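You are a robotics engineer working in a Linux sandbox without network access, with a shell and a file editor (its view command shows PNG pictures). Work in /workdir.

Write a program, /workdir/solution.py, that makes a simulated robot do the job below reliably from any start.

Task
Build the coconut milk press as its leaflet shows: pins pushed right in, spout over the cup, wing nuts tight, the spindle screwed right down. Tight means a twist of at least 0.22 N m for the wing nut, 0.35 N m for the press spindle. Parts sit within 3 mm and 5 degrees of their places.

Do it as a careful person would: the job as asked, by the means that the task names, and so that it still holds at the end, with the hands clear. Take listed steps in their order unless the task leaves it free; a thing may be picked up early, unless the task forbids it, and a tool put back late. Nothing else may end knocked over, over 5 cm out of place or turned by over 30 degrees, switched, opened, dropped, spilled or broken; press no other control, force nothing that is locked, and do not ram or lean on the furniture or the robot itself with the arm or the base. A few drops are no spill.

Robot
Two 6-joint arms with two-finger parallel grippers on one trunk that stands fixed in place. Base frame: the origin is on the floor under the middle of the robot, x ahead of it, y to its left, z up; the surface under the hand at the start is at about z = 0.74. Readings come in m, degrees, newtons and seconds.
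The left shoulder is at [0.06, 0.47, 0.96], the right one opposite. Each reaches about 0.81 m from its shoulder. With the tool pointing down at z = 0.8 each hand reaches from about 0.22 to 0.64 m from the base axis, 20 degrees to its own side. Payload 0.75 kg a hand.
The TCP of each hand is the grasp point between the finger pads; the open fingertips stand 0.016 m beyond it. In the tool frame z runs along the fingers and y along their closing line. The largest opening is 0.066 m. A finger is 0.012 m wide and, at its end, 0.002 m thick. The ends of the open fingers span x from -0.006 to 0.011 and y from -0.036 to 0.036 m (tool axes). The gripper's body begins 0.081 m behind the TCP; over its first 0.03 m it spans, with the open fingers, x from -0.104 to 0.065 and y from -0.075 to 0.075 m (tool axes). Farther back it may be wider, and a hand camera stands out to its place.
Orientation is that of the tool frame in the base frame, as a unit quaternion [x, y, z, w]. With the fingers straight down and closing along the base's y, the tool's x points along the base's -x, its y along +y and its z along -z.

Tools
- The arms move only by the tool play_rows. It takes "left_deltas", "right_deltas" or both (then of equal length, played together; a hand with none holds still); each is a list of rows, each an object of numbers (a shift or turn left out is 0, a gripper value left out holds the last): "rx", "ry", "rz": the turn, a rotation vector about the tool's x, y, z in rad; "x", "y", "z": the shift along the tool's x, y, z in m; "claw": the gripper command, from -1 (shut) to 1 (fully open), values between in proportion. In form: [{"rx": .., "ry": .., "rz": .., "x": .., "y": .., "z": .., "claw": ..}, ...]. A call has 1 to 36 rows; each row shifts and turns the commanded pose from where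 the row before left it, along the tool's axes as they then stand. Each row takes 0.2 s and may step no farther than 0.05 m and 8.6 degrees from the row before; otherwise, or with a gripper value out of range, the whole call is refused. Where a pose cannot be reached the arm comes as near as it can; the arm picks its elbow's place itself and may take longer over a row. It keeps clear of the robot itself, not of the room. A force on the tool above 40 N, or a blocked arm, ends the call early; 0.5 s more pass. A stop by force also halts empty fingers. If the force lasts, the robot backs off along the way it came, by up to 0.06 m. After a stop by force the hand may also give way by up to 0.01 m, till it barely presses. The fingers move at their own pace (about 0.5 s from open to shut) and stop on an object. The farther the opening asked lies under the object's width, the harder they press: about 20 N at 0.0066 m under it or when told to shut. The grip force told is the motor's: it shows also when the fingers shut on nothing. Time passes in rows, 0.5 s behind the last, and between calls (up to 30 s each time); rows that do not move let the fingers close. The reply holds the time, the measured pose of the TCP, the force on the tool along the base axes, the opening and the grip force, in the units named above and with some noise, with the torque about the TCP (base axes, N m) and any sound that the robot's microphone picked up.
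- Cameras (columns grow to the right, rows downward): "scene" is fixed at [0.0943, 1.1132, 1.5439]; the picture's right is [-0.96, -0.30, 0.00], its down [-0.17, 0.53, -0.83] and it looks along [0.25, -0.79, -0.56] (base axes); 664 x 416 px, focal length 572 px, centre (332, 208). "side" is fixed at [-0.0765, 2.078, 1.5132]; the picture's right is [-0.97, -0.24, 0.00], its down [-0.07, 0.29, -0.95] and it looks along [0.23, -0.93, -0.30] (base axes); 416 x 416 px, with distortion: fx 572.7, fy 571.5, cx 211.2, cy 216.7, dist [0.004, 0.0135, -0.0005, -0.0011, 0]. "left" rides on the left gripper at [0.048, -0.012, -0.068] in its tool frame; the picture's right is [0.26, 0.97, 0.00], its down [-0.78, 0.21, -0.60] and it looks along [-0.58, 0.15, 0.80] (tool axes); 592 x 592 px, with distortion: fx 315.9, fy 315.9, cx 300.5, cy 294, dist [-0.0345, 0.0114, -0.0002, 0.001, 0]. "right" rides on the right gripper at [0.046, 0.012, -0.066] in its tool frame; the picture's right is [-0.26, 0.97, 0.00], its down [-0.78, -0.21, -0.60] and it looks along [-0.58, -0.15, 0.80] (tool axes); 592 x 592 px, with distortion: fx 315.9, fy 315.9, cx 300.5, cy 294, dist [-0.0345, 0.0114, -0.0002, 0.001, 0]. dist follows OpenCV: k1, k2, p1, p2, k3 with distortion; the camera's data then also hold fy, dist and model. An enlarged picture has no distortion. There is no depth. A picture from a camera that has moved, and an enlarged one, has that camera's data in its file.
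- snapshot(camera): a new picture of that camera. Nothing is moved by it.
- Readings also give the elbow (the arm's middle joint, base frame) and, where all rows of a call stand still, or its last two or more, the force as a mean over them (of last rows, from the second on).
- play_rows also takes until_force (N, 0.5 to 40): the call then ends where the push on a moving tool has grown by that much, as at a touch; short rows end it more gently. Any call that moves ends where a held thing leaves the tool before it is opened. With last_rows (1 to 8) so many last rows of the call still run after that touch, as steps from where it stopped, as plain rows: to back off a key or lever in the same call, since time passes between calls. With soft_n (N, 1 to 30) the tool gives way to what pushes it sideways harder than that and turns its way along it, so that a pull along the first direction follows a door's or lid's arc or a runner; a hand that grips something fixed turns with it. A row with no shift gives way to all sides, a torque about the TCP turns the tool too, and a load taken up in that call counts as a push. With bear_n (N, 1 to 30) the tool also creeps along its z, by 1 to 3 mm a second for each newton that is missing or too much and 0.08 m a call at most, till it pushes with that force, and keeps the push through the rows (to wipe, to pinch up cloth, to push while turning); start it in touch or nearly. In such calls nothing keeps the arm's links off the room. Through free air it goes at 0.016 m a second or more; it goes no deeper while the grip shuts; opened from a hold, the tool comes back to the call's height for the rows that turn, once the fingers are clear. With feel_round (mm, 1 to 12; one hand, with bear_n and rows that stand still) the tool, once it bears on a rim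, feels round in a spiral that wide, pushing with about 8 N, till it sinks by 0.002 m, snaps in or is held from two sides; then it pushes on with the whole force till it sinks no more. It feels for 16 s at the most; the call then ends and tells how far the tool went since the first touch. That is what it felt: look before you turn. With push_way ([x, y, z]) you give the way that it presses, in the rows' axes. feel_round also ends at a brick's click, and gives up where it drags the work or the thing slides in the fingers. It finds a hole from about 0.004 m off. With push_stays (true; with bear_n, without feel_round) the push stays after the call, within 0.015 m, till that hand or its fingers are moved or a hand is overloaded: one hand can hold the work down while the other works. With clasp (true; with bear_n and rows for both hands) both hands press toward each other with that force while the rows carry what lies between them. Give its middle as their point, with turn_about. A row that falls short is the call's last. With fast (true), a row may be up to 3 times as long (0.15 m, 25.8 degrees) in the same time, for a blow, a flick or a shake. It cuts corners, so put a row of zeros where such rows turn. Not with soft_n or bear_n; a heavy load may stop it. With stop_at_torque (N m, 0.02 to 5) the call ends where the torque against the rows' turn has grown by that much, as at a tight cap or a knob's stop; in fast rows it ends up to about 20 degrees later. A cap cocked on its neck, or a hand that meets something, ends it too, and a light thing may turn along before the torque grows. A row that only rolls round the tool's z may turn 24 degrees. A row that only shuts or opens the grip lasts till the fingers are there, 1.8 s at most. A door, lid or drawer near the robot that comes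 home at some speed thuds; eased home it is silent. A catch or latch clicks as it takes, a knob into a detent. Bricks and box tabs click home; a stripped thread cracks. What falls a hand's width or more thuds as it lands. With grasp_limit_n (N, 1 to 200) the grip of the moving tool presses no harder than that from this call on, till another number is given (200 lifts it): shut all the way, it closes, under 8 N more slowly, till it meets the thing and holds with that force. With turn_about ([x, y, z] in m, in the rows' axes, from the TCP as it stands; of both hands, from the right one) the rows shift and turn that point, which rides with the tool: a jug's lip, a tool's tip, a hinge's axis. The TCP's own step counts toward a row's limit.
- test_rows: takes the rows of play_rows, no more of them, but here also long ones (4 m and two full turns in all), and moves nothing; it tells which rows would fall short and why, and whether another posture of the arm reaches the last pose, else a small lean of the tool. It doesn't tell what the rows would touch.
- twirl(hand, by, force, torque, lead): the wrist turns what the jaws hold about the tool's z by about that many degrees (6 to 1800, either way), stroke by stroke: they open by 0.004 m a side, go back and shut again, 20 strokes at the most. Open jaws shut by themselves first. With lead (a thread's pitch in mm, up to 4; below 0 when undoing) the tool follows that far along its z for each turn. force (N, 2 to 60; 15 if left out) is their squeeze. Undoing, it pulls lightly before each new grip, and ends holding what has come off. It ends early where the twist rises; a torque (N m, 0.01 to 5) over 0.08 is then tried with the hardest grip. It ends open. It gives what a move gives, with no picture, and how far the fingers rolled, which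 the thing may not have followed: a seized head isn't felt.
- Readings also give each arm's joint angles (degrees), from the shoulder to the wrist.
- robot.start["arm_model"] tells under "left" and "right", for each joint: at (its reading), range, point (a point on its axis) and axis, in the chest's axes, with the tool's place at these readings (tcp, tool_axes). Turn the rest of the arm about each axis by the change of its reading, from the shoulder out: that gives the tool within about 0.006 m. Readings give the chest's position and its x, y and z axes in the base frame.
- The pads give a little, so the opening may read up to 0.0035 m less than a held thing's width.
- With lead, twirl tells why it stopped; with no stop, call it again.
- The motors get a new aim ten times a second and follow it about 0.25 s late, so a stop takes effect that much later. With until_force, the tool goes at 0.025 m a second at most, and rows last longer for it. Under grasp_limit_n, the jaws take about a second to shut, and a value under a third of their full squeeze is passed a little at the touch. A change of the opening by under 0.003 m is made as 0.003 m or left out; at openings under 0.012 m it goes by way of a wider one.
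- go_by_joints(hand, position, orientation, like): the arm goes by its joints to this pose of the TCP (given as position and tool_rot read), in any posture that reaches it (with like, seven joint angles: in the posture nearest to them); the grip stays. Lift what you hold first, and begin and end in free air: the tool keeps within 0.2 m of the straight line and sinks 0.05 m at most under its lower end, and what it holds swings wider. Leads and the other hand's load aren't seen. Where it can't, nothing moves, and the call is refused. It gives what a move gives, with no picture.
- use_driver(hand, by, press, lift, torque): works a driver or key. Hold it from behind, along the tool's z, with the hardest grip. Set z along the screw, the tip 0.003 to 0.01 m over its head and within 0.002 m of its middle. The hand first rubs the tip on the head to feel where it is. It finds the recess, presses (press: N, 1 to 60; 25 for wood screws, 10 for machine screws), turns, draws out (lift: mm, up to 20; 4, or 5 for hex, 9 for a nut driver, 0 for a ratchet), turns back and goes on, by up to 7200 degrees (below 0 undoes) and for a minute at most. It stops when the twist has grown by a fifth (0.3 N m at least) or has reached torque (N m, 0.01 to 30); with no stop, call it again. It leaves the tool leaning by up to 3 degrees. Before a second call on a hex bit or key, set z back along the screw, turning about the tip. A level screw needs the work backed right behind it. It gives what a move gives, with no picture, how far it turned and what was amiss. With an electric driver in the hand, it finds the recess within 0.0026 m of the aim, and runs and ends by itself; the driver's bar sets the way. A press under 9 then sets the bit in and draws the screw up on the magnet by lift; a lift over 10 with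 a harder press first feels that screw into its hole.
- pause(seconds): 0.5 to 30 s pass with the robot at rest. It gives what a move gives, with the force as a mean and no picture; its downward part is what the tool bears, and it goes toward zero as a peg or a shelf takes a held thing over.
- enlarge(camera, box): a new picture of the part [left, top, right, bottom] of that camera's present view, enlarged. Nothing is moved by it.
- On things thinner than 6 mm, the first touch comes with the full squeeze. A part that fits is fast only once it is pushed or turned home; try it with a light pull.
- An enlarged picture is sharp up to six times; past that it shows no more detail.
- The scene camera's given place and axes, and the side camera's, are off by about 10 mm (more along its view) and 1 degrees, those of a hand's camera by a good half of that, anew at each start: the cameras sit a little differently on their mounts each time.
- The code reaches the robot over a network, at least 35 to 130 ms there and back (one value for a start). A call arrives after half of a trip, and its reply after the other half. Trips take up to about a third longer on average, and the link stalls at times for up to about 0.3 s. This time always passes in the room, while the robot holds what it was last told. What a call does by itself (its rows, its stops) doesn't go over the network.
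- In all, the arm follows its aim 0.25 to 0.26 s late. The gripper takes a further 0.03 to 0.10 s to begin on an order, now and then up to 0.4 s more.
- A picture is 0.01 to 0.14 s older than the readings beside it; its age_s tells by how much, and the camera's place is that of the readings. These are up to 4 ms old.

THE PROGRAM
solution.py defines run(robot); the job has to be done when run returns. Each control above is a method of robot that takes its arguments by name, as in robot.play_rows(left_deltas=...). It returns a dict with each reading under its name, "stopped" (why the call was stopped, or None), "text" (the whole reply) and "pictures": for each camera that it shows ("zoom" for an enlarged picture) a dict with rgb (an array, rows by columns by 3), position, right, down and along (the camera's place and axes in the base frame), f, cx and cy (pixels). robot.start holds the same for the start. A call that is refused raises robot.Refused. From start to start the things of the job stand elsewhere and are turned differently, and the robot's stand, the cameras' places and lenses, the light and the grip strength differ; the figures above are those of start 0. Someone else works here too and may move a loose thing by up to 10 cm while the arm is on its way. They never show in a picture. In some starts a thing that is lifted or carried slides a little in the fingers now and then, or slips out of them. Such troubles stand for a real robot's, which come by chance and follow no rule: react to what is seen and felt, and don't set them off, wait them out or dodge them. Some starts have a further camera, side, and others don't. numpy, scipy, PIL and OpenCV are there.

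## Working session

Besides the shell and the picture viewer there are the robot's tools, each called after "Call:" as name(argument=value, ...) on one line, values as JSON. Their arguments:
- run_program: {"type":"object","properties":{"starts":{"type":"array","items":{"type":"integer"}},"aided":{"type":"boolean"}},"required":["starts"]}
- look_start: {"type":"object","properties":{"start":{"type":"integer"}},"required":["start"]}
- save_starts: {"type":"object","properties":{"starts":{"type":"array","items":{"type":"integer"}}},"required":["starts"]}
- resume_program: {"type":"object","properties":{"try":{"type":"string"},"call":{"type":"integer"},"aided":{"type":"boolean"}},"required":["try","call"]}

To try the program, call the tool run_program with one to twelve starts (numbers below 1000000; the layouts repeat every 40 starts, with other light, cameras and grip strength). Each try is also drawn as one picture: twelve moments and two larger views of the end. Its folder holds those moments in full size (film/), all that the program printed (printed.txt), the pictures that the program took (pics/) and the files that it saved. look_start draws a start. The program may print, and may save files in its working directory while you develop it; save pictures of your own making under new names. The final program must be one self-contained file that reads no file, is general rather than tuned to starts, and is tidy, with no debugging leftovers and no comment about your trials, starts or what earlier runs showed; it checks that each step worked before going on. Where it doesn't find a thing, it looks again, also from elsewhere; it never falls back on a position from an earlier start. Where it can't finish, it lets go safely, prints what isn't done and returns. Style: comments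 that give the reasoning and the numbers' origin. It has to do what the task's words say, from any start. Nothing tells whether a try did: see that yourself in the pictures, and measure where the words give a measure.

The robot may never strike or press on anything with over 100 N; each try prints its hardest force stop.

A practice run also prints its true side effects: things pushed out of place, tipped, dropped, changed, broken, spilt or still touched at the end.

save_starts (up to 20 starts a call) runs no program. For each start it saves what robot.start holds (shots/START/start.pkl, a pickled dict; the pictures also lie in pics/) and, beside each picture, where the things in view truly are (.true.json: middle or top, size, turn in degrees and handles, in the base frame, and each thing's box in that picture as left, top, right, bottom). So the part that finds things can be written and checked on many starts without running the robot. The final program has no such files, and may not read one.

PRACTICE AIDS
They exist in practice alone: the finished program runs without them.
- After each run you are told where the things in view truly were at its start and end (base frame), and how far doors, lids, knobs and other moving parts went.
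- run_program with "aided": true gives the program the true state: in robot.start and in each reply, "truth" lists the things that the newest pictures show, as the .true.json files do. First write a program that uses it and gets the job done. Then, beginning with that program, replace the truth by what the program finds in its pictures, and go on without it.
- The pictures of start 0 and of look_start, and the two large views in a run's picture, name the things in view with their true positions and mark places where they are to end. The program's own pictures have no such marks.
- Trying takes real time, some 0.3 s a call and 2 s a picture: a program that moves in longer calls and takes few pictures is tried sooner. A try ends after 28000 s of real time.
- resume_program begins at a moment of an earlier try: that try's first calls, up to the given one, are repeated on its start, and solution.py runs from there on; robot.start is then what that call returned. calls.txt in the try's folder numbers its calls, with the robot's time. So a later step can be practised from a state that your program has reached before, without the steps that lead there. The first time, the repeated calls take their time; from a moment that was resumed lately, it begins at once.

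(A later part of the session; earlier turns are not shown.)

```bash
cd /workdir; cat src/00_head.py src/30_parts.py src/45_things.py
```

```text
"""Build the coconut milk press with two soft-jointed arms and their hand cameras."""
import functools
import itertools
import time

import cv2
import numpy as np
from scipy.linalg import block_diag
from scipy.spatial import ConvexHull
from scipy.spatial.distance import cdist

DEG = np.pi / 180
MM = 1e-3
X, Y, Z = np.eye(3)
HANDS = ("left", "right")


# ---------------------------------------------------------------- geometry
# A pose is a 4 x 4 matrix. A small change of a pose is six numbers: a shift and a rotation
# vector, both along the axes of the frame that the pose is given in.

norm = np.linalg.norm


def unit(v):
    v = np.asarray(v, float)
    return v / np.maximum(norm(v, axis=-1, keepdims=True), 1e-12)


def cross(a, b):
    """Cross product along the last axis; several times quicker than numpy's on small arrays."""
    a, b = np.asarray(a, float), np.asarray(b, float)
    return a[..., [1, 2, 0]] * b[..., [2, 0, 1]] - a[..., [2, 0, 1]] * b[..., [1, 2, 0]]


def rot(v):
    """Matrix of a rotation vector."""
    return cv2.Rodrigues(np.array(v, float))[0]


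def rotvec(R):
    """Rotation vector of a matrix."""
    v = np.array([R[2, 1] - R[1, 2], R[0, 2] - R[2, 0], R[1, 0] - R[0, 1]]) / 2
    s, c = norm(v), (np.trace(R[:3, :3]) - 1) / 2
    if c < -0.99:
        return cv2.Rodrigues(np.array(R[:3, :3]))[0].ravel()
    return v * (np.arctan2(s, c) / s) if s > 1e-12 else v


def pose(R=None, p=(0, 0, 0)):
    T = np.eye(4)
    if R is not None:
        T[:3, :3] = R
    T[:3, 3] = p
    return T


def shift(x=0.0, y=0.0, z=0.0):
    return pose(None, (x, y, z))


def turn(axis, angle):
    return pose(rot(np.asarray(axis, float) * angle))


def inv(T):
    return pose(T[:3, :3].T, -T[:3, :3].T @ T[:3, 3])


def around(T, point, v):
    """One pose or many, turned by the rotation vector v about a point."""
    return pose(rot(v), point - rot(v) @ point) @ T


def carry(T, points):
    """Points taken out of the frame T."""
    return np.asarray(points, float) @ T[:3, :3].T + T[:3, 3]


def placed(T, balls):
    """Balls (x, y, z, radius) taken out of one frame T or many."""
    centres = balls[:, :3] @ np.swapaxes(T[..., :3, :3], -1, -2) + T[..., None, :3, 3]
    return np.concatenate([centres, np.broadcast_to(balls[:, 3:], centres.shape[:-1] + (1,))], -1)


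def moved(T, by):
    """One pose or many, shifted along the outer axes."""
    T = np.array(T)
    T[..., :3, 3] += by
    return T


def nudged(T, change, about=None):
    """T after a small change whose rotation is about a point (T's origin if none is given)."""
    about = T[:3, 3] if about is None else about
    R = rot(change[3:])
    return pose(R @ T[:3, :3], about + R @ (T[:3, 3] - about) + change[:3])


def change(A, B, point=(0, 0, 0)):
    """The small change that takes A to B, told at a point of the moving body."""
    return np.r_[carry(B, point) - carry(A, point), rotvec(B[:3, :3] @ A[:3, :3].T)]


def between(A, B, t):
    return nudged(A, change(A, B) * t)


def angle(a, b):
    return float(np.arctan2(norm(cross(a, b)), np.dot(a, b)))


def swing(a, b):
    """The shortest rotation that takes direction a to direction b."""
    return rot(unit(cross(a, b)) * angle(a, b))


def heading(v):
    return float(np.arctan2(v[1], v[0]))


def wrap(a, period=2 * np.pi):
    return (a + period / 2) % period - period / 2


def level(a):
    """The level unit vector with this heading."""
    return np.array([np.cos(a), np.sin(a), 0.0])


def frame(z, y, p=(0, 0, 0)):
    """The pose with this z axis whose y axis lies as near as it can to the given one."""
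    z = unit(z)
    x = unit(cross(y, z))
    return pose(np.column_stack([x, cross(z, x), z]), p)


def spread(shift_mm, turn_deg):
    """Covariance of a pose from standard deviations, one for all axes or one for each."""
    return np.diag(np.r_[np.ones(3) * shift_mm * MM, np.ones(3) * turn_deg * DEG] ** 2)


def lever(arm):
    """The matrix that tells a small change at a point so far from where it was told."""
    return np.block([[np.eye(3), cross(np.eye(3), arm).T], [np.zeros((3, 3)), np.eye(3)]])


def turned(cov, R):
    """A pose covariance taken out of the axes R."""
    M = np.kron(np.eye(2), R[:3, :3])
    return M @ cov @ M.T


# ---------------------------------------------------------------- the kit and the hand
# All sizes are in mm, measured by fitting these shapes to enlarged pictures of the real things.
# Each part's z points up in the finished press. The press's x points from the cup to the
# pedestal, on whose axis its origin lies.

TABLE = 0.74          # height of the table, from the job's description
BOARD = 8 * MM        # thickness of the two boards that the parts are laid out on
POST_Y, CUP_X, PLATE, PIN_Z, RECESS_Z, PAN_FLOOR, SHOULDER_Z = 80, -94, 12, 28.2, 47.3, 13, 138


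def base_shape():
    s = Shape(3)
    s.prism(rectangle(-129.3, 65.3, -101.3, 101.3), 0.7, PLATE - 0.7, edges="")
    corners = rectangle(-127.5, 63.5, -99.5, 99.5)  # axes of the plate's rounded edges
    for a, b in zip(corners, np.roll(corners, -1, 0)):
        for z in (2.5, PLATE - 2.5):
            s.outline([*a, z], [*b, z], 2.5, blur=0.2)
    s.round(52, PLATE, RECESS_Z, edges="b", blur=0.3)
    s.round(52, RECESS_Z, 56, bore=30.5, edges="tTB")
    s.outline(PLATE * Z, 56 * Z, 52)
    s.round(32, PLATE, 16, shift(CUP_X), bore=29, edges="tT")
    for y in (POST_Y, -POST_Y):
        F = shift(0, y)
        s.prism(rectangle(-16.1, 16.1, -14.3, 14.3), PLATE, 43.5, F)
        s.prism(square(14.5), 43.5, 47.4, F, edges="ts")
        s.loop(square(10.2), 47.4, F)
        s.circle(3.3, -16.1, shift(0, y, PIN_Z) @ ALONG_X)
    return s.finish()


def board_shape(holders):
    s = Shape(3)
    s.prism(rectangle(-150, 150, -125, 125), 0, 8, blur=0.3)
    if holders:
        for y in (85, 25):
            s.prism(square(15), 8, 24, shift(100, y))
            s.loop(square(10), 24, shift(100, y))
        s.round(18, 8, 50, shift(85, -60), bore=8.9, edges="tbsT")
    return s.finish()


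def cup_shape():
    s = Shape(2)
    s.round(25, 0, 4, edges="b", blur=0.2)
    s.round(26, 4, 37, bore=25.3, edges="")
    s.round(27, 37, 38, bore=25.45, edges="tT")
    s.circle(23.55, 4)
    for z in range(1, 37, 3):  # the wall widens toward the rim
        s.outline(z * Z, (z + 3) * Z, 25 + 2 * (z + 1) / 38)
    return s.finish()


def pan_shape():
    s = Shape(3)
    s.round(30, 0, 9, edges="b", blur=0.3)
    s.round(60, 9, PAN_FLOOR, edges="")
    s.round(60, PAN_FLOOR, 30, bore=57, edges="")
    s.outline(9 * Z, 30 * Z, 60)
    for r, z in ((60, 30), (57, 30), (57, PAN_FLOOR), (60, 9)):
        s.circle(r, z, arc=(-167, 167))
    for side in (1, -1):  # the spout's two walls
        s.prism(rectangle(-86, -61, side * 8.3, side * 10.8), 9, 26.8, edges="")
        for y, z in ((10.8, 26.8), (8.3, 26.8), (8.3, PAN_FLOOR), (10.8, 9)):
            s.line([-86, side * y, z], [-61, side * y, z])
        s.line([-86, side * 10.8, 9], [-86, side * 10.8, 26.8])
    s.line([-86, -8.3, PAN_FLOOR], [-86, 8.3, PAN_FLOOR])
    for a in (45, 135, 225, 315):  # the lugs that centre the basket
        s.prism(rectangle(43.6, 50.2, -4.2, 4.2), PAN_FLOOR, 19.5, turn(Z, a * DEG), edges="tb", blur=0.4)
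    return s.finish()


def basket_shape():
    s = Shape(2.5)
    s.round(42.5, 0, 65, bore=40.6, edges="tTBbs")
    return s.finish()


def plunger_shape():
    s = Shape(2)
    s.round(39, 0, 7.2, edges="tbs")
    s.round(11, 7.2, 72.7)
    s.circle(10, 74)
    return s.finish()


def post_shape():
    s = Shape(2)
    s.prism(square(8), 0, SHOULDER_Z)
    s.loop(square(8), 22.5)
    s.round(3.9, SHOULDER_Z, 164.8, edges="bs")
    s.circle(3, 166)
    for x in (8, -8):
        s.circle(3.5, x, shift(0, 0, PIN_Z - PLATE) @ ALONG_X, blur=0.4)
    return s.finish()


def pin_shape():
    """The pin's z runs from its eight-sided head to its tip."""
    s = Shape(1)
    s.prism([7.75 * level((k + 0.5) * np.pi / 4)[:2] for k in range(8)], -19.4, 0, blur=0.1)
    s.round(3, 0, 28.2, edges="s")
    s.circle(1.45, 31.2)
    s.corners.append(31.2 * Z)
    return s.finish()


def leaflet_shape():
    """A folded card that stands like a roof; its x points away from the reader."""
    s = Shape(8)
    s.hull([[x, y, z] for y in (-210, 210) for x, z in ((-96, 0), (96, 0), (42, 265))])
    corners = np.array([[-96, -210, 0], [-96, 210, 0], [42, 210, 265], [42, -210, 265]])
    for a, b in zip(corners, np.roll(corners, -1, 0)):
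        s.line(a, b, blur=1)
    return s.finish()


def crosshead_shape():
    s = Shape(2.5)
    s.prism(rectangle(-17, 17, -96, 96), 0, 16)
    s.round(16, 16, 26, bore=9.9, edges="tbsT")
    for y in (POST_Y, -POST_Y):
        s.circle(4.6, 16, shift(0, y))
    return s.finish()


def nut_shape():
    s = Shape(1)
    s.round(8.65, 0, 12.7, bore=4.17, edges="tbsTB")
    wing = np.array([[8.5, 4.6], [17.9, 11.1], [19.9, 20.2], [13.6, 21.9], [8.4, 14.4]])
    for side in (1, -1):
        s.prism(wing * [side, 1], -1.87, 1.87, turn(X, np.pi / 2), edges="tb", blur=0.15)
    return s.finish()


def spindle_shape():
    s = Shape(1.5)
    s.round(7.9, 2, 40.4, edges="s", blur=0.3)
    s.circle(5.4, 0)
    s.corners.append(np.zeros(3))
    s.round(12, 40.4, 86)
    bar = shift(0, 0, 77.1) @ ALONG_Y
    s.round(5, -30.7, 30.7, bar, edges="s")
    for F in (bar, bar @ turn(X, np.pi)):
        s.round(7.9, 32.2, 52.5, F, edges="sb")
        s.circle(5.9, 54.5, F, blur=0.3)
    return s.finish()


def finger_section(depth, width):
    """A finger's x range and y range (mm, tool axes) at this depth behind its tip."""
    inner = width / 2 + 0.1 * depth
    return -1.3 - 0.361 * depth, 8.95 + 0.188 * depth, inner, width / 2 + min(0.9 + 0.478 * depth, 25)


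TIP = 16  # the fingertips' z in the tool frame, from the robot's description


@functools.cache
def fingers_shape(width):
    """Both fingers at an opening in whole mm, with the edges that show in their own camera."""
    s = Shape(1.5)
    for side in (1, -1):
        def corner(i, j, depth):
            section = finger_section(depth, width)
            return [section[i], side * section[j], TIP - depth]

        def window(slope, depth):  # the three-cornered hole, on the inner face
            return [2.5 + slope * (depth - 17.5), side * finger_section(depth, width)[2], TIP - depth]

        for depths in ((0, 50), (50, 82)):
            s.hull([corner(i, j, d) for i in (0, 1) for j in (2, 3) for d in depths])
        s.round(10.7, width / 2 + 6, width / 2 + 25, shift(17, 0, -54) @ turn(X, -side * np.pi / 2), edges="")
        for i, j, depth in ((1, 3, 42), (0, 2, 60), (1, 2, 42), (0, 3, 50)):
            s.line(corner(i, j, 0), corner(i, j, depth))
        s.line(corner(0, 2, 0), corner(1, 2, 0))
        for slope, depth in ((0.19, 42), (-0.361, 60)):
            s.line(window(slope, 17.5), window(slope, depth))
    return s.finish()


def body_shape():
    """The gripper behind its fingers, and the wrist: rail, motor, camera, spare camera's case."""
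    s = Shape()
    for x0, x1, y, z0, z1 in ((-25, 25, 75, -105, -81), (-32, 32, 32, -215, -81), (25, 68, 26, -100, -64),
                              (-104, -30, 25, -152, -102)):
        s.prism(rectangle(x0, x1, -y, y), z0, z1, edges="")
    return s.finish()


@functools.cache
def hand_balls(width):
    """Balls (x, y, z, radius; m) that fill the hand at an opening in whole mm."""
    balls = []
    for depth in (1, 3.5, 6.5, 10, 14, 19, 25, 32, 41, 52, 66, 80):
        x0, x1, inner, outer = finger_section(depth, width)
        r = (outer - inner) / 2
        for x in np.linspace(x0 + r, x1 - r + 7 * (depth > 60), 4 if depth < 12 else 3):
            balls += [[x, side * (inner + r), TIP - depth, r] for side in (1, -1)]
    balls += [[x, y, -94, 15] for x in (-12, 12) for y in np.linspace(-63, 63, 7)]
    balls += [[0, 0, z, 36] for z in (-120, -145, -170, -200)]
    balls += [[54, y, -80, 17] for y in (-12, 12)] + [[35, 0, -95, 13]]
    balls += [[-78, 0, -127, 31], [-48, 0, -130, 24]]
    return np.array(balls) * MM


def part_balls(shape, most=110):
    """Balls that stand for a carried part."""
    balls = np.column_stack([shape.points, np.abs(shape.radii)])
    balls = np.unique(balls.round(4), axis=0)
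    chosen, far = [0], norm(balls - balls[0], axis=1)
    while len(chosen) < most and far.max() > 2 * MM:
        chosen.append(far.argmax())
        far = np.minimum(far, norm(balls - balls[chosen[-1]], axis=1))
    return balls[chosen]


def box_shape(x0, x1, y0, y1, z0, z1):
    s = Shape()
    s.prism(rectangle(x0, x1, y0, y1), z0, z1, edges="")
    return s.finish()


BODY = body_shape()
LINK = box_shape(-30, 30, -35, 35, 0, 300)


# ---------------------------------------------------------------- kinds of things, and things

PAD_X = 3.8  # the middle of a fingertip along the tool's x, mm


class Bite:
    """A way to hold a part: the tool's pose G in the part's frame, the point between the pads,
    the part's width there and the opening to come with (mm), and a penalty for weak holds."""

    def __init__(self, G, centre, width, opening, penalty):
        self.G, self.centre, self.width, self.opening, self.penalty = G, centre, width, opening, penalty


class Kind:
    """A sort of thing. It looks the same after each of so many turns about its z; weight is the
    height of its centre of mass (mm), squeeze the limit of the grip on it (N). One that 'stands'
    is upright unless it has fallen. The points 'paint' (mm) lie in its part of that colour. Bright
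    steel mirrors the table and shows only some of its edges: that share is its clarity."""

    def __init__(self, name, shape, turns=1, weight=0, count=1, stands=True, squeeze=200, colour=None, paint=(), clarity=1.0):
        self.name, self.shape, self.count, self.stands, self.squeeze = name, shape, count, stands, squeeze
        self.colour, self.paint, self.clarity = colour, np.array(paint) * MM, clarity
        self.weight = weight * MM * Z
        self.symmetries = np.array([turn(Z, 2 * np.pi * k / turns) for k in range(turns)])
        self.balls = part_balls(shape) if len(shape.points) else None
        self.bites = []

    def bite(self, centre, closing, width, depth, room=6, penalty=0.0):
        """Allow all directions of the fingers round a closing line that let them come straight in,
        with so much room at each side, till their tips are 'depth' past the centre."""
        centre, closing = np.array(centre) * MM, unit(closing)
        opening = int(min(width + 2 * room, WIDEST / MM))
        first = unit(cross(closing, X)) if abs(closing[2]) > 0.9 else -Z
        for a, side in itertools.product(np.arange(0, 360, 10) * DEG, (1, -1)):
            G = frame(rot(closing * a) @ first, side * closing, centre) @ shift(-PAD_X * MM, 0, (depth - TIP) * MM)
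            way_in = np.array([G @ shift(z=-back * MM) for back in (0, 6, 12, 20, 30)])
            coming = placed(way_in, hand_balls(opening)).reshape(-1, 4)
            shut = placed(G, hand_balls(int(np.ceil(width))))
            gaps = [(self.shape.gap(balls[:, :3]) - balls[:, 3]).min() for balls in (coming, shut)]
            if gaps[0] > 2.5 * MM and gaps[1] > -1.2 * MM:
                self.bites.append(Bite(G, centre, width, opening, penalty))
        return self

    def rests(self):
        """The poses in which it stays on a level top at z = 0, upright first if that is one."""
        hull, rests = ConvexHull(self.shape.corners), []
        for plane in sorted(hull.equations, key=lambda p: p[2]):
            down = plane[:3]
            foot = self.weight - (down @ self.weight + plane[3]) * down
            stands = (hull.equations @ [*foot, 1]).max() < 0.02 * MM
            if stands and all((self.symmetries[:, :3, :3] @ -R[2, :3] @ down).max() < np.cos(12 * DEG) for R in rests):
                R = swing(down, -Z) if down[2] < 0.999 else rot(np.pi * X)
                rests.append(pose(R, -R @ foot))
        return rests


ROUND = 24  # a round part is tried at so many turns

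BASE = Kind("base", base_shape())
for _a in np.arange(0, 360, 30) * DEG:
    BASE.bite(41.2 * level(_a) + 53 * Z, level(_a), 21.5, 3)
for _y in (POST_Y, -POST_Y):
    BASE.bite((0, _y, 36), X, 32.2, 8)
FRAME_BOARD = Kind("frame board", board_shape(True))
BASKET_BOARD = Kind("basket board", board_shape(False), 2)
LEAFLET = Kind("leaflet", leaflet_shape())
# The cup is thin plastic, so it gets less than half of the full squeeze.
CUP = Kind("cup", cup_shape(), ROUND, 15, squeeze=8).bite((0, 0, 26), Y, 53, 9)
PAN = Kind("pan", pan_shape(), 1, 12)
for _a in np.arange(-150, 151, 15) * DEG:
    PAN.bite(58.5 * level(_a) + 24 * Z, level(_a), 3, 7, room=5)
BASKET = Kind("basket", basket_shape(), ROUND, 32).bite((0, 41.5, 54), Y, 2, 10, room=8)
PLUNGER = Kind("plunger", plunger_shape(), ROUND, 20).bite((0, 0, 60), Y, 22, 10)
POST = Kind("post", post_shape(), 2, 75, 2, clarity=0.9)
for _closing in (X, Y):  # the lower the hold, the less a knock on the foot swings the post
    POST.bite((0, 0, 85), _closing, 16, 9).bite((0, 0, 115), _closing, 16, 9, penalty=0.4)
PIN = Kind("pin", pin_shape(), 8, -6, 2, False, colour="brass", paint=[(0, 0, z) for z in (-16, -12, -8, -4)])
PIN.bite((0, 0, -11), Y, 14.3, 3)
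CROSSHEAD = Kind("crosshead", crosshead_shape(), 2, 9, colour="red",
                 paint=[(x, y, 12) for x in (-8, 8) for y in (-90, -65, -40, 40, 65, 90)])
CROSSHEAD.bite((0, 0, 9), X, 34, 5)
NUT = Kind("wing nut", nut_shape(), 2, 9, 2, False, colour="brass",
           paint=[(s * x, s * y, z) for s in (1, -1) for x, y, z in ((14, 0, 15), (6.5, 0, 6), (0, 6.5, 6))])
NUT.bite((0, 0, 7), Y, 17.3, 4, room=5).bite((0, 0, 18), X, 39, 4)
SPINDLE = Kind("spindle", spindle_shape(), 2, 58, stands=False, clarity=0.78)
SPINDLE.bite((0, 0, 50), Y, 24, 6).bite((0, 0, 60), X, 24, 8)
FIXTURES = (FRAME_BOARD, BASKET_BOARD, LEAFLET)
PARTS = (PAN, CROSSHEAD, POST, BASKET, PLUNGER, CUP, SPINDLE, PIN, NUT)
# The level tops that parts can lie on: two corners and the height.
TOPS = {kind: (np.array([-0.15, -0.125]), np.array([0.15, 0.125]), BOARD) for kind in (FRAME_BOARD, BASKET_BOARD)}
TOPS[BASE] = np.array([-0.129, -0.101]), np.array([0.065, 0.101]), PLATE * MM
# Where parts may stand in the frame board's holders.
HOLDERS = {POST: [[shift(100 * MM, y * MM, BOARD) @ turn(Z, a * DEG) for a in (0, 90)] for y in (85, 25)],
           SPINDLE: [[shift(85 * MM, -60 * MM, 9.6 * MM) @ turn(Z, a * DEG) for a in range(0, 180, 12)]]}


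class Thing:
    """A thing in the room. Its pose 'local' is relative to its anchor: the arm that holds it, the
    thing that it sits in, or none."""

    def __init__(self, kind, T):
        self.kind, self.shape, self.name = kind, kind.shape, kind.name
        self.anchor, self.local = None, T
        self.seat = None  # where it sits in the press, once that has been checked

    @property
    def T(self):
        return self.local if self.anchor is None else self.anchor.T @ self.local

    @T.setter
    def T(self, T):
        self.local = T if self.anchor is None else inv(self.anchor.T) @ T

    @property
    def middle(self):
        return carry(self.T, self.shape.middle)

    def attach(self, anchor):
        T = self.T
        self.anchor = anchor
        self.T = T


def obstacle(name, *box):
    """A box (mm, base frame) to keep out of."""
    return Thing(Kind(name, box_shape(*box)), np.eye(4))
```

```bash
cd /workdir; cat src/10_shape.py src/20_fit.py
```

```text
# ---------------------------------------------------------------- shapes

class Shape:
    """A rigid thing, built in mm from convex blocks and round pieces (which may be bored).

    The solids tell what hides what and what would collide. The samples are points on the edges
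    that a camera can see; one with a radius stands for the outline of a round piece or a rounded
    edge, which lies that far beside the sample, square to the line of sight.
    """

    def __init__(self, step=3.0):
        self.step = step
        self.blocks, self.rounds, self.samples, self.corners, self.paint = [], [], [], [], []

    def line(self, a, b, F=np.eye(4), radius=0.0, blur=0.0):
        """A straight edge. blur (mm) is how loosely the picture's edge is tied to it."""
        a, b = carry(F, a), carry(F, b)
        n = max(1, round(norm(b - a) / self.step))
        for t in (np.arange(n) + 0.5) / n:
            self.samples.append([*(a + (b - a) * t), *unit(b - a), radius, blur])

    def outline(self, a, b, radius, F=np.eye(4), blur=0.0):
        for side in (1, -1):
            self.line(a, b, F, side * radius, blur)

    def circle(self, r, z, F=np.eye(4), blur=0.0, arc=(0, 360)):
        span = (arc[1] - arc[0]) * DEG
        n = max(8, round(r * span / self.step))
        for a in arc[0] * DEG + (np.arange(n) + 0.5) / n * span:
            self.samples.append([*carry(F, r * level(a) + z * Z), *(F[:3, :3] @ level(a + np.pi / 2)), 0, blur])

    def loop(self, polygon, z, F=np.eye(4), blur=0.0):
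        for a, b in zip(polygon, np.roll(polygon, -1, 0)):
            self.line([*a, z], [*b, z], F, blur=blur)

    def hull(self, points, F=np.eye(4)):
        """A convex solid that has no edges of its own."""
        points = carry(F, points)
        self.blocks.append(np.unique(ConvexHull(points).equations.round(7), axis=0))
        self.corners += list(points)

    def prism(self, polygon, z0, z1, F=np.eye(4), edges="tbs", blur=0.0):
        """edges names those that show: top, bottom, sides."""
        self.hull([[*p, z] for p in polygon for z in (z0, z1)], F)
        for letter, z in (("b", z0), ("t", z1)):
            if letter in edges:
                self.loop(polygon, z, F, blur)
        if "s" in edges:
            for p in polygon:
                self.line([*p, z0], [*p, z1], F, blur=blur)

    def round(self, r, z0, z1, F=np.eye(4), bore=0.0, edges="tbs", blur=0.0):
        """edges: top, bottom, sides, and T, B for the bore's top and bottom."""
        self.rounds.append([*carry(F, z0 * Z), *F[:3, 2], z1 - z0, r, bore])
        self.corners += [carry(F, r * level(a) + z * Z) for a in np.arange(16) * np.pi / 8 for z in (z0, z1)]
        for letter, radius, z in (("t", r, z1), ("b", r, z0), ("T", bore, z1), ("B", bore, z0)):
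            if letter in edges:
                self.circle(radius, z, F, blur)
        if "s" in edges:
            self.outline(z0 * Z, z1 * Z, r, F, blur)

    def finish(self):
        """Pack everything into arrays, in metres."""
        s = np.array(self.samples).reshape(-1, 8)
        self.points, self.tangents, self.radii, self.blur = s[:, :3] * MM, s[:, 3:6], s[:, 6] * MM, s[:, 7] * MM
        faces = max([len(b) for b in self.blocks], default=1)
        self.planes = np.array([np.resize(b, (faces, 4)) for b in self.blocks]).reshape(-1, faces, 4) * [1, 1, 1, MM]
        self.tubes = np.array(self.rounds).reshape(-1, 9) * [MM, MM, MM, 1, 1, 1, MM, MM, MM]
        self.corners = np.array(self.corners) * MM
        self.middle = (self.corners.min(0) + self.corners.max(0)) / 2
        self.size = norm(self.corners - self.middle, axis=1).max()
        return self

    def gap(self, points):
        """Distance of points from the solids, below zero inside; too small rather than too big."""
        best = np.full(len(points), np.inf)
        for planes in self.planes:
            best = np.minimum(best, (planes[:, :3] @ points.T + planes[:, 3:]).max(0))
        for t in self.tubes:
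            d = points - t[:3]
            z = d @ t[3:6]
            r = np.sqrt(np.maximum(np.einsum("ij,ij->i", d, d) - z * z, 0))
            across = np.maximum(r - t[7], t[8] - r) if t[8] else r - t[7]
            best = np.minimum(best, np.maximum(across, np.maximum(-z, z - t[6])))
        return best

    def hides(self, eye, points, grow=-0.15 * MM):
        """Which points are hidden from the eye. The solids are shrunk a little by default, so
        that they don't hide their own edges."""
        rays = points - eye
        hidden = np.zeros(len(points), bool)
        with np.errstate(all="ignore"):
            if len(self.planes):
                start = (self.planes[..., :3] @ eye + self.planes[..., 3] - grow)[..., None]
                rate = self.planes[..., :3] @ rays.T
                t = -start / rate
                enter = np.where(rate < 0, t, 0).max(1)
                leave = np.where(rate >= 0, t, 1).min(1)
                hidden |= (np.minimum(leave, 1) > np.maximum(enter, 0)).any(0)
            if len(self.tubes):
                d, axis = eye - self.tubes[:, :3], self.tubes[:, 3:6]
                length, r, bore = self.tubes[:, 6:].T[..., None]
                z, rate = (d * axis).sum(1, keepdims=True), axis @ rays.T
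                a = (rays * rays).sum(1) - rate ** 2
                b = d @ rays.T - z * rate
                c = (d * d).sum(1, keepdims=True) - z * z
                t0, t1 = (-grow - z) / rate, (length + grow - z) / rate
                half = np.sqrt(b * b - a * (c - (r + grow) ** 2))
                enter = np.maximum(np.maximum(np.minimum(t0, t1), (-b - half) / a), 0)
                leave = np.minimum(np.minimum(np.maximum(t0, t1), (-b + half) / a), 1)
                half = np.sqrt(b * b - a * (c - (bore - grow) ** 2))
                through = (bore > 0) & ((-b - half) / a <= enter) & ((-b + half) / a >= leave)
                hidden |= ((leave > enter) & ~through).any(0)
        return hidden

    def edges_from(self, eye):
        """The samples as seen from the eye, and which of them the shape itself leaves in view."""
        sight = eye - self.points
        sight -= self.tangents * (sight * self.tangents).sum(1, keepdims=True)
        far = np.maximum(norm(sight, axis=1, keepdims=True), 1e-6)
        r = self.radii[:, None]
        k = np.clip(r / far, -1, 1)
        points = self.points + r * (np.sqrt(1 - k * k) * cross(self.tangents, sight) + k * sight) / far
        return points, ~self.hides(eye, points)


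def rectangle(x0, x1, y0, y1):
    return np.array([[x0, y0], [x1, y0], [x1, y1], [x0, y1]], float)


def square(half):
    return rectangle(-half, half, -half, half)


ALONG_X = turn(Y, np.pi / 2)     # frames whose z runs along the part's x or y
ALONG_Y = turn(X, -np.pi / 2)


# ---------------------------------------------------------------- fitting shapes to pictures

class View:
    """An undistorted picture with the camera's pose C, and the things that stand in its way."""

    BINS, SLIDE = 8, 48  # the coarse search: edge directions told apart, pixels of its widest shift

    def __init__(self, picture, C):
        self.rgb, self.C = picture["rgb"], C
        self.f, self.centre = picture["f"], np.array([picture["cx"], picture["cy"]]) - 0.5
        self.limit = np.array(self.rgb.shape[1::-1]) - 1
        self.blinds = []  # (shape, pose, margin)
        self.cache = {}

    @property
    def eye(self):
        return self.C[:3, 3]

    def project(self, points):
        p = (points - self.eye) @ self.C[:3, :3]
        depth = np.maximum(p[..., 2:], 1e-3)
        return self.centre + self.f * p[..., :2] / depth, depth[..., 0]

    def rays(self, uv):
        uv = np.asarray(uv, float)
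        return np.concatenate([(uv - self.centre) / self.f, np.ones_like(uv[..., :1])], -1) @ self.C[:3, :3].T

    def on_level(self, uv, z):
        """Where the lines of sight through these pixels meet the height z."""
        rays = self.rays(uv)
        return self.eye + rays * ((z - self.eye[2]) / np.minimum(rays[..., 2:], -1e-3))

    def sees(self, points, border=3, blinds=()):
        """Which points are in the picture and not hidden; with blinds None, nothing hides."""
        uv, _ = self.project(points)
        seen = ((uv > border) & (uv < self.limit - border)).all(1)
        if blinds is not None and seen.any():
            rays = unit(points[seen] - self.eye)
            axis = unit(rays.mean(0))
            wide = np.arccos(min((rays @ axis).min(), 1))
            for shape, T, margin in itertools.chain(self.blinds, blinds):
                toward = T[:3, :3] @ shape.middle + T[:3, 3] - self.eye
                far = norm(toward)
                if far < shape.size or np.arccos(min(toward @ axis / far, 1)) < wide + np.arcsin(shape.size / far):
                    back = inv(T)
                    seen[seen] = ~shape.hides(carry(back, self.eye), carry(back, points[seen]), margin)
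        return seen

    def gradients(self, level=0):
        """Colour gradients of the picture halved so many times, and the size of their noise."""
        if level not in self.cache:
            image = self.rgb.astype(np.float32)
            for _ in range(level):
                image = cv2.pyrDown(image)
            image = cv2.GaussianBlur(image, (0, 0), 0.6 if level else 0.9)
            gx, gy = (cv2.Sobel(image, cv2.CV_32F, *d, scale=1 / 8) for d in ((1, 0), (0, 1)))
            noise = np.median(norm(gx[::5, ::5], axis=2))
            self.cache[level] = gx, gy, max(float(noise), 0.4)
        return self.cache[level]

    def responses(self, level):
        """For each edge direction a map, 0 to 1, of how clearly such an edge lies near a pixel."""
        if ("responses", level) not in self.cache:
            gx, gy, noise = self.gradients(level)
            xx, xy, yy = (np.einsum("ijk,ijk->ij", a, b) for a, b in ((gx, gx), (gx, gy), (gy, gy)))
            power = np.sqrt((xx - yy) ** 2 + 4 * xy ** 2) + 1e-6
            strength = np.sqrt(power)
            # Dividing by the surroundings' strength thins wide edges and mutes busy textures.
            clear = power / (power + (2.5 * noise + 1) ** 2 + 0.7 * cv2.blur(strength, (7, 7)) ** 2)
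            c, s = (xx - yy) / power, 2 * xy / power
            maps = []
            for a in np.arange(self.BINS) * 2 * np.pi / self.BINS:
                agree = np.maximum(c * np.float32(np.cos(a)) + s * np.float32(np.sin(a)), 0)
                maps.append(cv2.dilate(clear * agree * agree, cv2.getStructuringElement(cv2.MORPH_CROSS, (3, 3))))
            pad = 2 * self.SLIDE + 2  # outside the picture nothing is known
            self.cache["responses", level] = np.pad(maps, ((0, 0), (pad, pad), (pad, pad)), constant_values=0.25)
        return self.cache["responses", level]

    def slide(self, uv, normals, level, half):
        """The mean response to these edge samples, shifted by up to half (x, y) pixels of a level."""
        windows = np.lib.stride_tricks.sliding_window_view(self.responses(level), tuple(2 * half[::-1] + 1), (1, 2))
        bins = np.round(np.arctan2(normals[:, 1], normals[:, 0]) / np.pi * self.BINS).astype(int) % self.BINS
        at = np.clip(np.round(uv / 2 ** level) + 2 * self.SLIDE + 2 - half, 0, np.array(windows.shape[2:0:-1]) - 1).astype(int)
        return windows[bins, at[:, 1], at[:, 0]].mean(0)

    def edges_across(self, uv, normals, reach, level=0):
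        """Up to four edges that cross each search line: offsets (full-size pixels) and clearness."""
        gx, gy, noise = self.gradients(level)
        scale = 2 ** level
        steps = np.arange(-int(reach / scale) - 2, int(reach / scale) + 3, dtype=np.float32)
        grid = (uv[:, None] / scale + steps[:, None] * normals[:, None]).astype(np.float32)
        nx, ny = normals.T.astype(np.float32)[..., None, None]
        across = along = 0
        for side in (-1.5, 0, 1.5):
            at = grid + np.float32(side) * np.concatenate([-ny, nx], 2)
            a, b = (cv2.remap(g, at, None, cv2.INTER_LINEAR) for g in (gx, gy))
            across, along = across + (a * nx + b * ny) / 3, along + (b * nx - a * ny) / 3
        g, slant = norm(across, axis=2), norm(along, axis=2)[:, 1:-1]
        before, here, after = g[:, :-2], g[:, 1:-1], g[:, 2:]
        peak = (here > before) & (here >= after) & (slant < 0.5 * here)
        clear = peak * here ** 2 / (here ** 2 + (3 * noise + 0.6) ** 2)
        offsets = steps[1:-1] + 0.5 * (after - before) / np.maximum(2 * here - before - after, 1e-6) * peak
        best = np.argsort(-clear, 1)[:, :4]
        return np.take_along_axis(offsets, best, 1) * scale, np.take_along_axis(clear, best, 1)


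class Trace:
    """The edges of a shape at pose T as a view would show them."""

    def __init__(self, view, shape, T, blinds=(), most=500):
        points, seen = shape.edges_from(carry(inv(T), view.eye))
        points = carry(T, points)
        whole = max(seen.sum(), 1)
        seen[seen] = view.sees(points[seen], blinds=blinds)
        self.share = seen.sum() / whole
        index = np.flatnonzero(seen)
        if len(index) > most:
            index = index[np.linspace(0, len(index) - 1, most).astype(int)]
        uv, depth = view.project(points[index])
        along = view.project(points[index] + 1e-4 * shape.tangents[index] @ T[:3, :3].T)[0] - uv
        # An edge that points at the camera has no direction in the picture.
        keep = norm(along, axis=1) * depth / view.f > 0.2e-4
        self.index, self.uv, self.depth = index[keep], uv[keep], depth[keep]
        self.points, self.normals = points[self.index], unit(along[keep] @ [[0, 1], [-1, 0]])
        self.blur = shape.blur[self.index] * view.f / self.depth
        # Pixels across the edge for each metre that the sample moves, then for each unit of pose.
        off_axis = ((self.uv - view.centre) * self.normals).sum(1) / view.f
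        self.slope = np.column_stack([self.normals, -off_axis]) @ view.C[:3, :3].T * (view.f / self.depth)[:, None]
        self.J = np.hstack([self.slope, cross(self.points - carry(T, shape.middle), self.slope)])

    def __len__(self):
        return len(self.index)


class Fit:
    """A pose with its covariance (about the shape's middle), and how well the picture bears it
    out: score is the share of the expected edges that were found, share the part that was in view."""

    def __init__(self, T, cov, score=0.0, share=0.0, surprise=0.0):
        self.T, self.cov, self.score, self.share, self.surprise = T, cov, score, share, surprise

    @property
    def merit(self):
        return self.score - 0.004 * self.surprise


def assign(offsets, clear, expected, width):
    """Each sample's likeliest edge offset, and the chance that it has found its edge at all."""
    w = clear * np.exp(-0.5 * ((offsets - expected[:, None]) / width[:, None]) ** 2)
    sharp = w ** 3 + 1e-30
    return (sharp * offsets).sum(1) / sharp.sum(1), w.max(1)


def refine(view, shape, T, prior, blinds=(), reach=6.0):
    """Pull the shape's edges onto the picture's, from T on, weighing them against the prior Fit."""
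    firm = np.linalg.inv(prior.cov)
    reaches = [reach * 0.5 ** k for k in range(4) if reach * 0.5 ** k > 4] + [3.5, 2.5]
    for reach in reaches:
        trace = Trace(view, shape, T, blinds, 500 if reach < 3 else 250)
        if len(trace) < 12:
            return Fit(prior.T, prior.cov)
        offsets, clear = view.edges_across(trace.uv, trace.normals, reach + 2, int(reach > 9))
        away = change(prior.T, T, shape.middle)
        step = np.zeros(6)
        for width in (0.6 * reach, 0.45 * reach, 0.35 * reach):
            width = np.hypot(width, trace.blur)
            target, found = assign(offsets, clear, trace.J @ step, width)
            # Neighbouring samples share their errors, so they count as at most 60 of their own.
            weight = found / width ** 2 * min(1, 60 / len(trace))
            information = firm + trace.J.T @ (trace.J * weight[:, None])
            step = np.linalg.solve(information, trace.J.T @ (weight * target) - firm @ away)
        T = nudged(T, step, carry(T, shape.middle))
    found = assign(offsets, clear, trace.J @ step, np.hypot(1.3, trace.blur))[1]
    away += step
    return Fit(T, np.linalg.inv(information), found.sum() / (len(trace) + 4), trace.share, away @ firm @ away)


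def scan(view, shape, prior, blinds=(), tries=40, keep=3):
    """Coarse search: poses drawn from the prior are each slid over the picture.
    Gives the best few as (response, pose, pixels of the search grid)."""
    trace = Trace(view, shape, prior.T, blinds, 120)
    if len(trace) < 12:
        return []
    middle = carry(prior.T, shape.middle)
    arms = trace.points - middle
    basis = np.eye(6) * 1e-5
    moves = (view.project(trace.points + basis[:, None, :3] + cross(basis[:, None, 3:], arms))[0] - trace.uv) / 1e-5
    slide = moves.mean(1).T
    slide_cov = slide @ prior.cov @ slide.T
    gain = prior.cov @ slide.T @ np.linalg.inv(slide_cov)
    draws = np.random.default_rng(0).standard_normal((tries, 6)) @ np.linalg.cholesky(prior.cov).T * 1.2
    draws[0] = 0
    draws -= draws @ slide.T @ gain.T  # what is left once the slide is taken out
    warps = np.einsum("kp,pnd->knd", draws, moves)
    width = 3 * np.sqrt(np.diag(slide_cov))
    level = int(np.clip(np.log2(max(np.sqrt((warps ** 2).mean()) / 2.5, width.max() / 24, 1)) + 0.5, 0, 3))
    scale = 2 ** level
    half = np.minimum(np.ceil(width / scale), view.SLIDE).astype(int)
    grid = np.stack(np.meshgrid(*(np.arange(-h, h + 1) for h in half)), -1) * scale
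    far = np.einsum("ijd,de,ije->ij", grid, np.linalg.inv(slide_cov), grid)
    results = []
    for draw, warp in zip(draws, warps):
        response = view.slide(trace.uv + warp, trace.normals, level, half) - 0.004 * far
        best = np.unravel_index(response.argmax(), response.shape)
        results.append((response[best], draw + gain @ grid[best], warp + grid[best]))
    results.sort(key=lambda r: -r[0])
    chosen = []
    for r in results:
        if len(chosen) < keep and all(np.abs(r[2] - c[2]).mean() > scale for c in chosen):
            chosen.append(r)
    return [(response, nudged(prior.T, step, middle), scale) for response, step, _ in chosen]


def locate(view, shape, priors, blinds=(), tries=40, keep=3):
    """The best fit of a shape in a view, starting from one or more prior Fits."""
    starts = [(*s, prior) for prior in priors for s in scan(view, shape, prior, blinds, tries, keep)]
    starts.sort(key=lambda s: -s[0])
    fits = [refine(view, shape, T, prior, blinds, 3.5 * scale + 1.5) for _, T, scale, prior in starts[:keep + len(priors) // 4]]
    return max(fits, key=lambda f: f.merit, default=Fit(priors[0].T, priors[0].cov))
```

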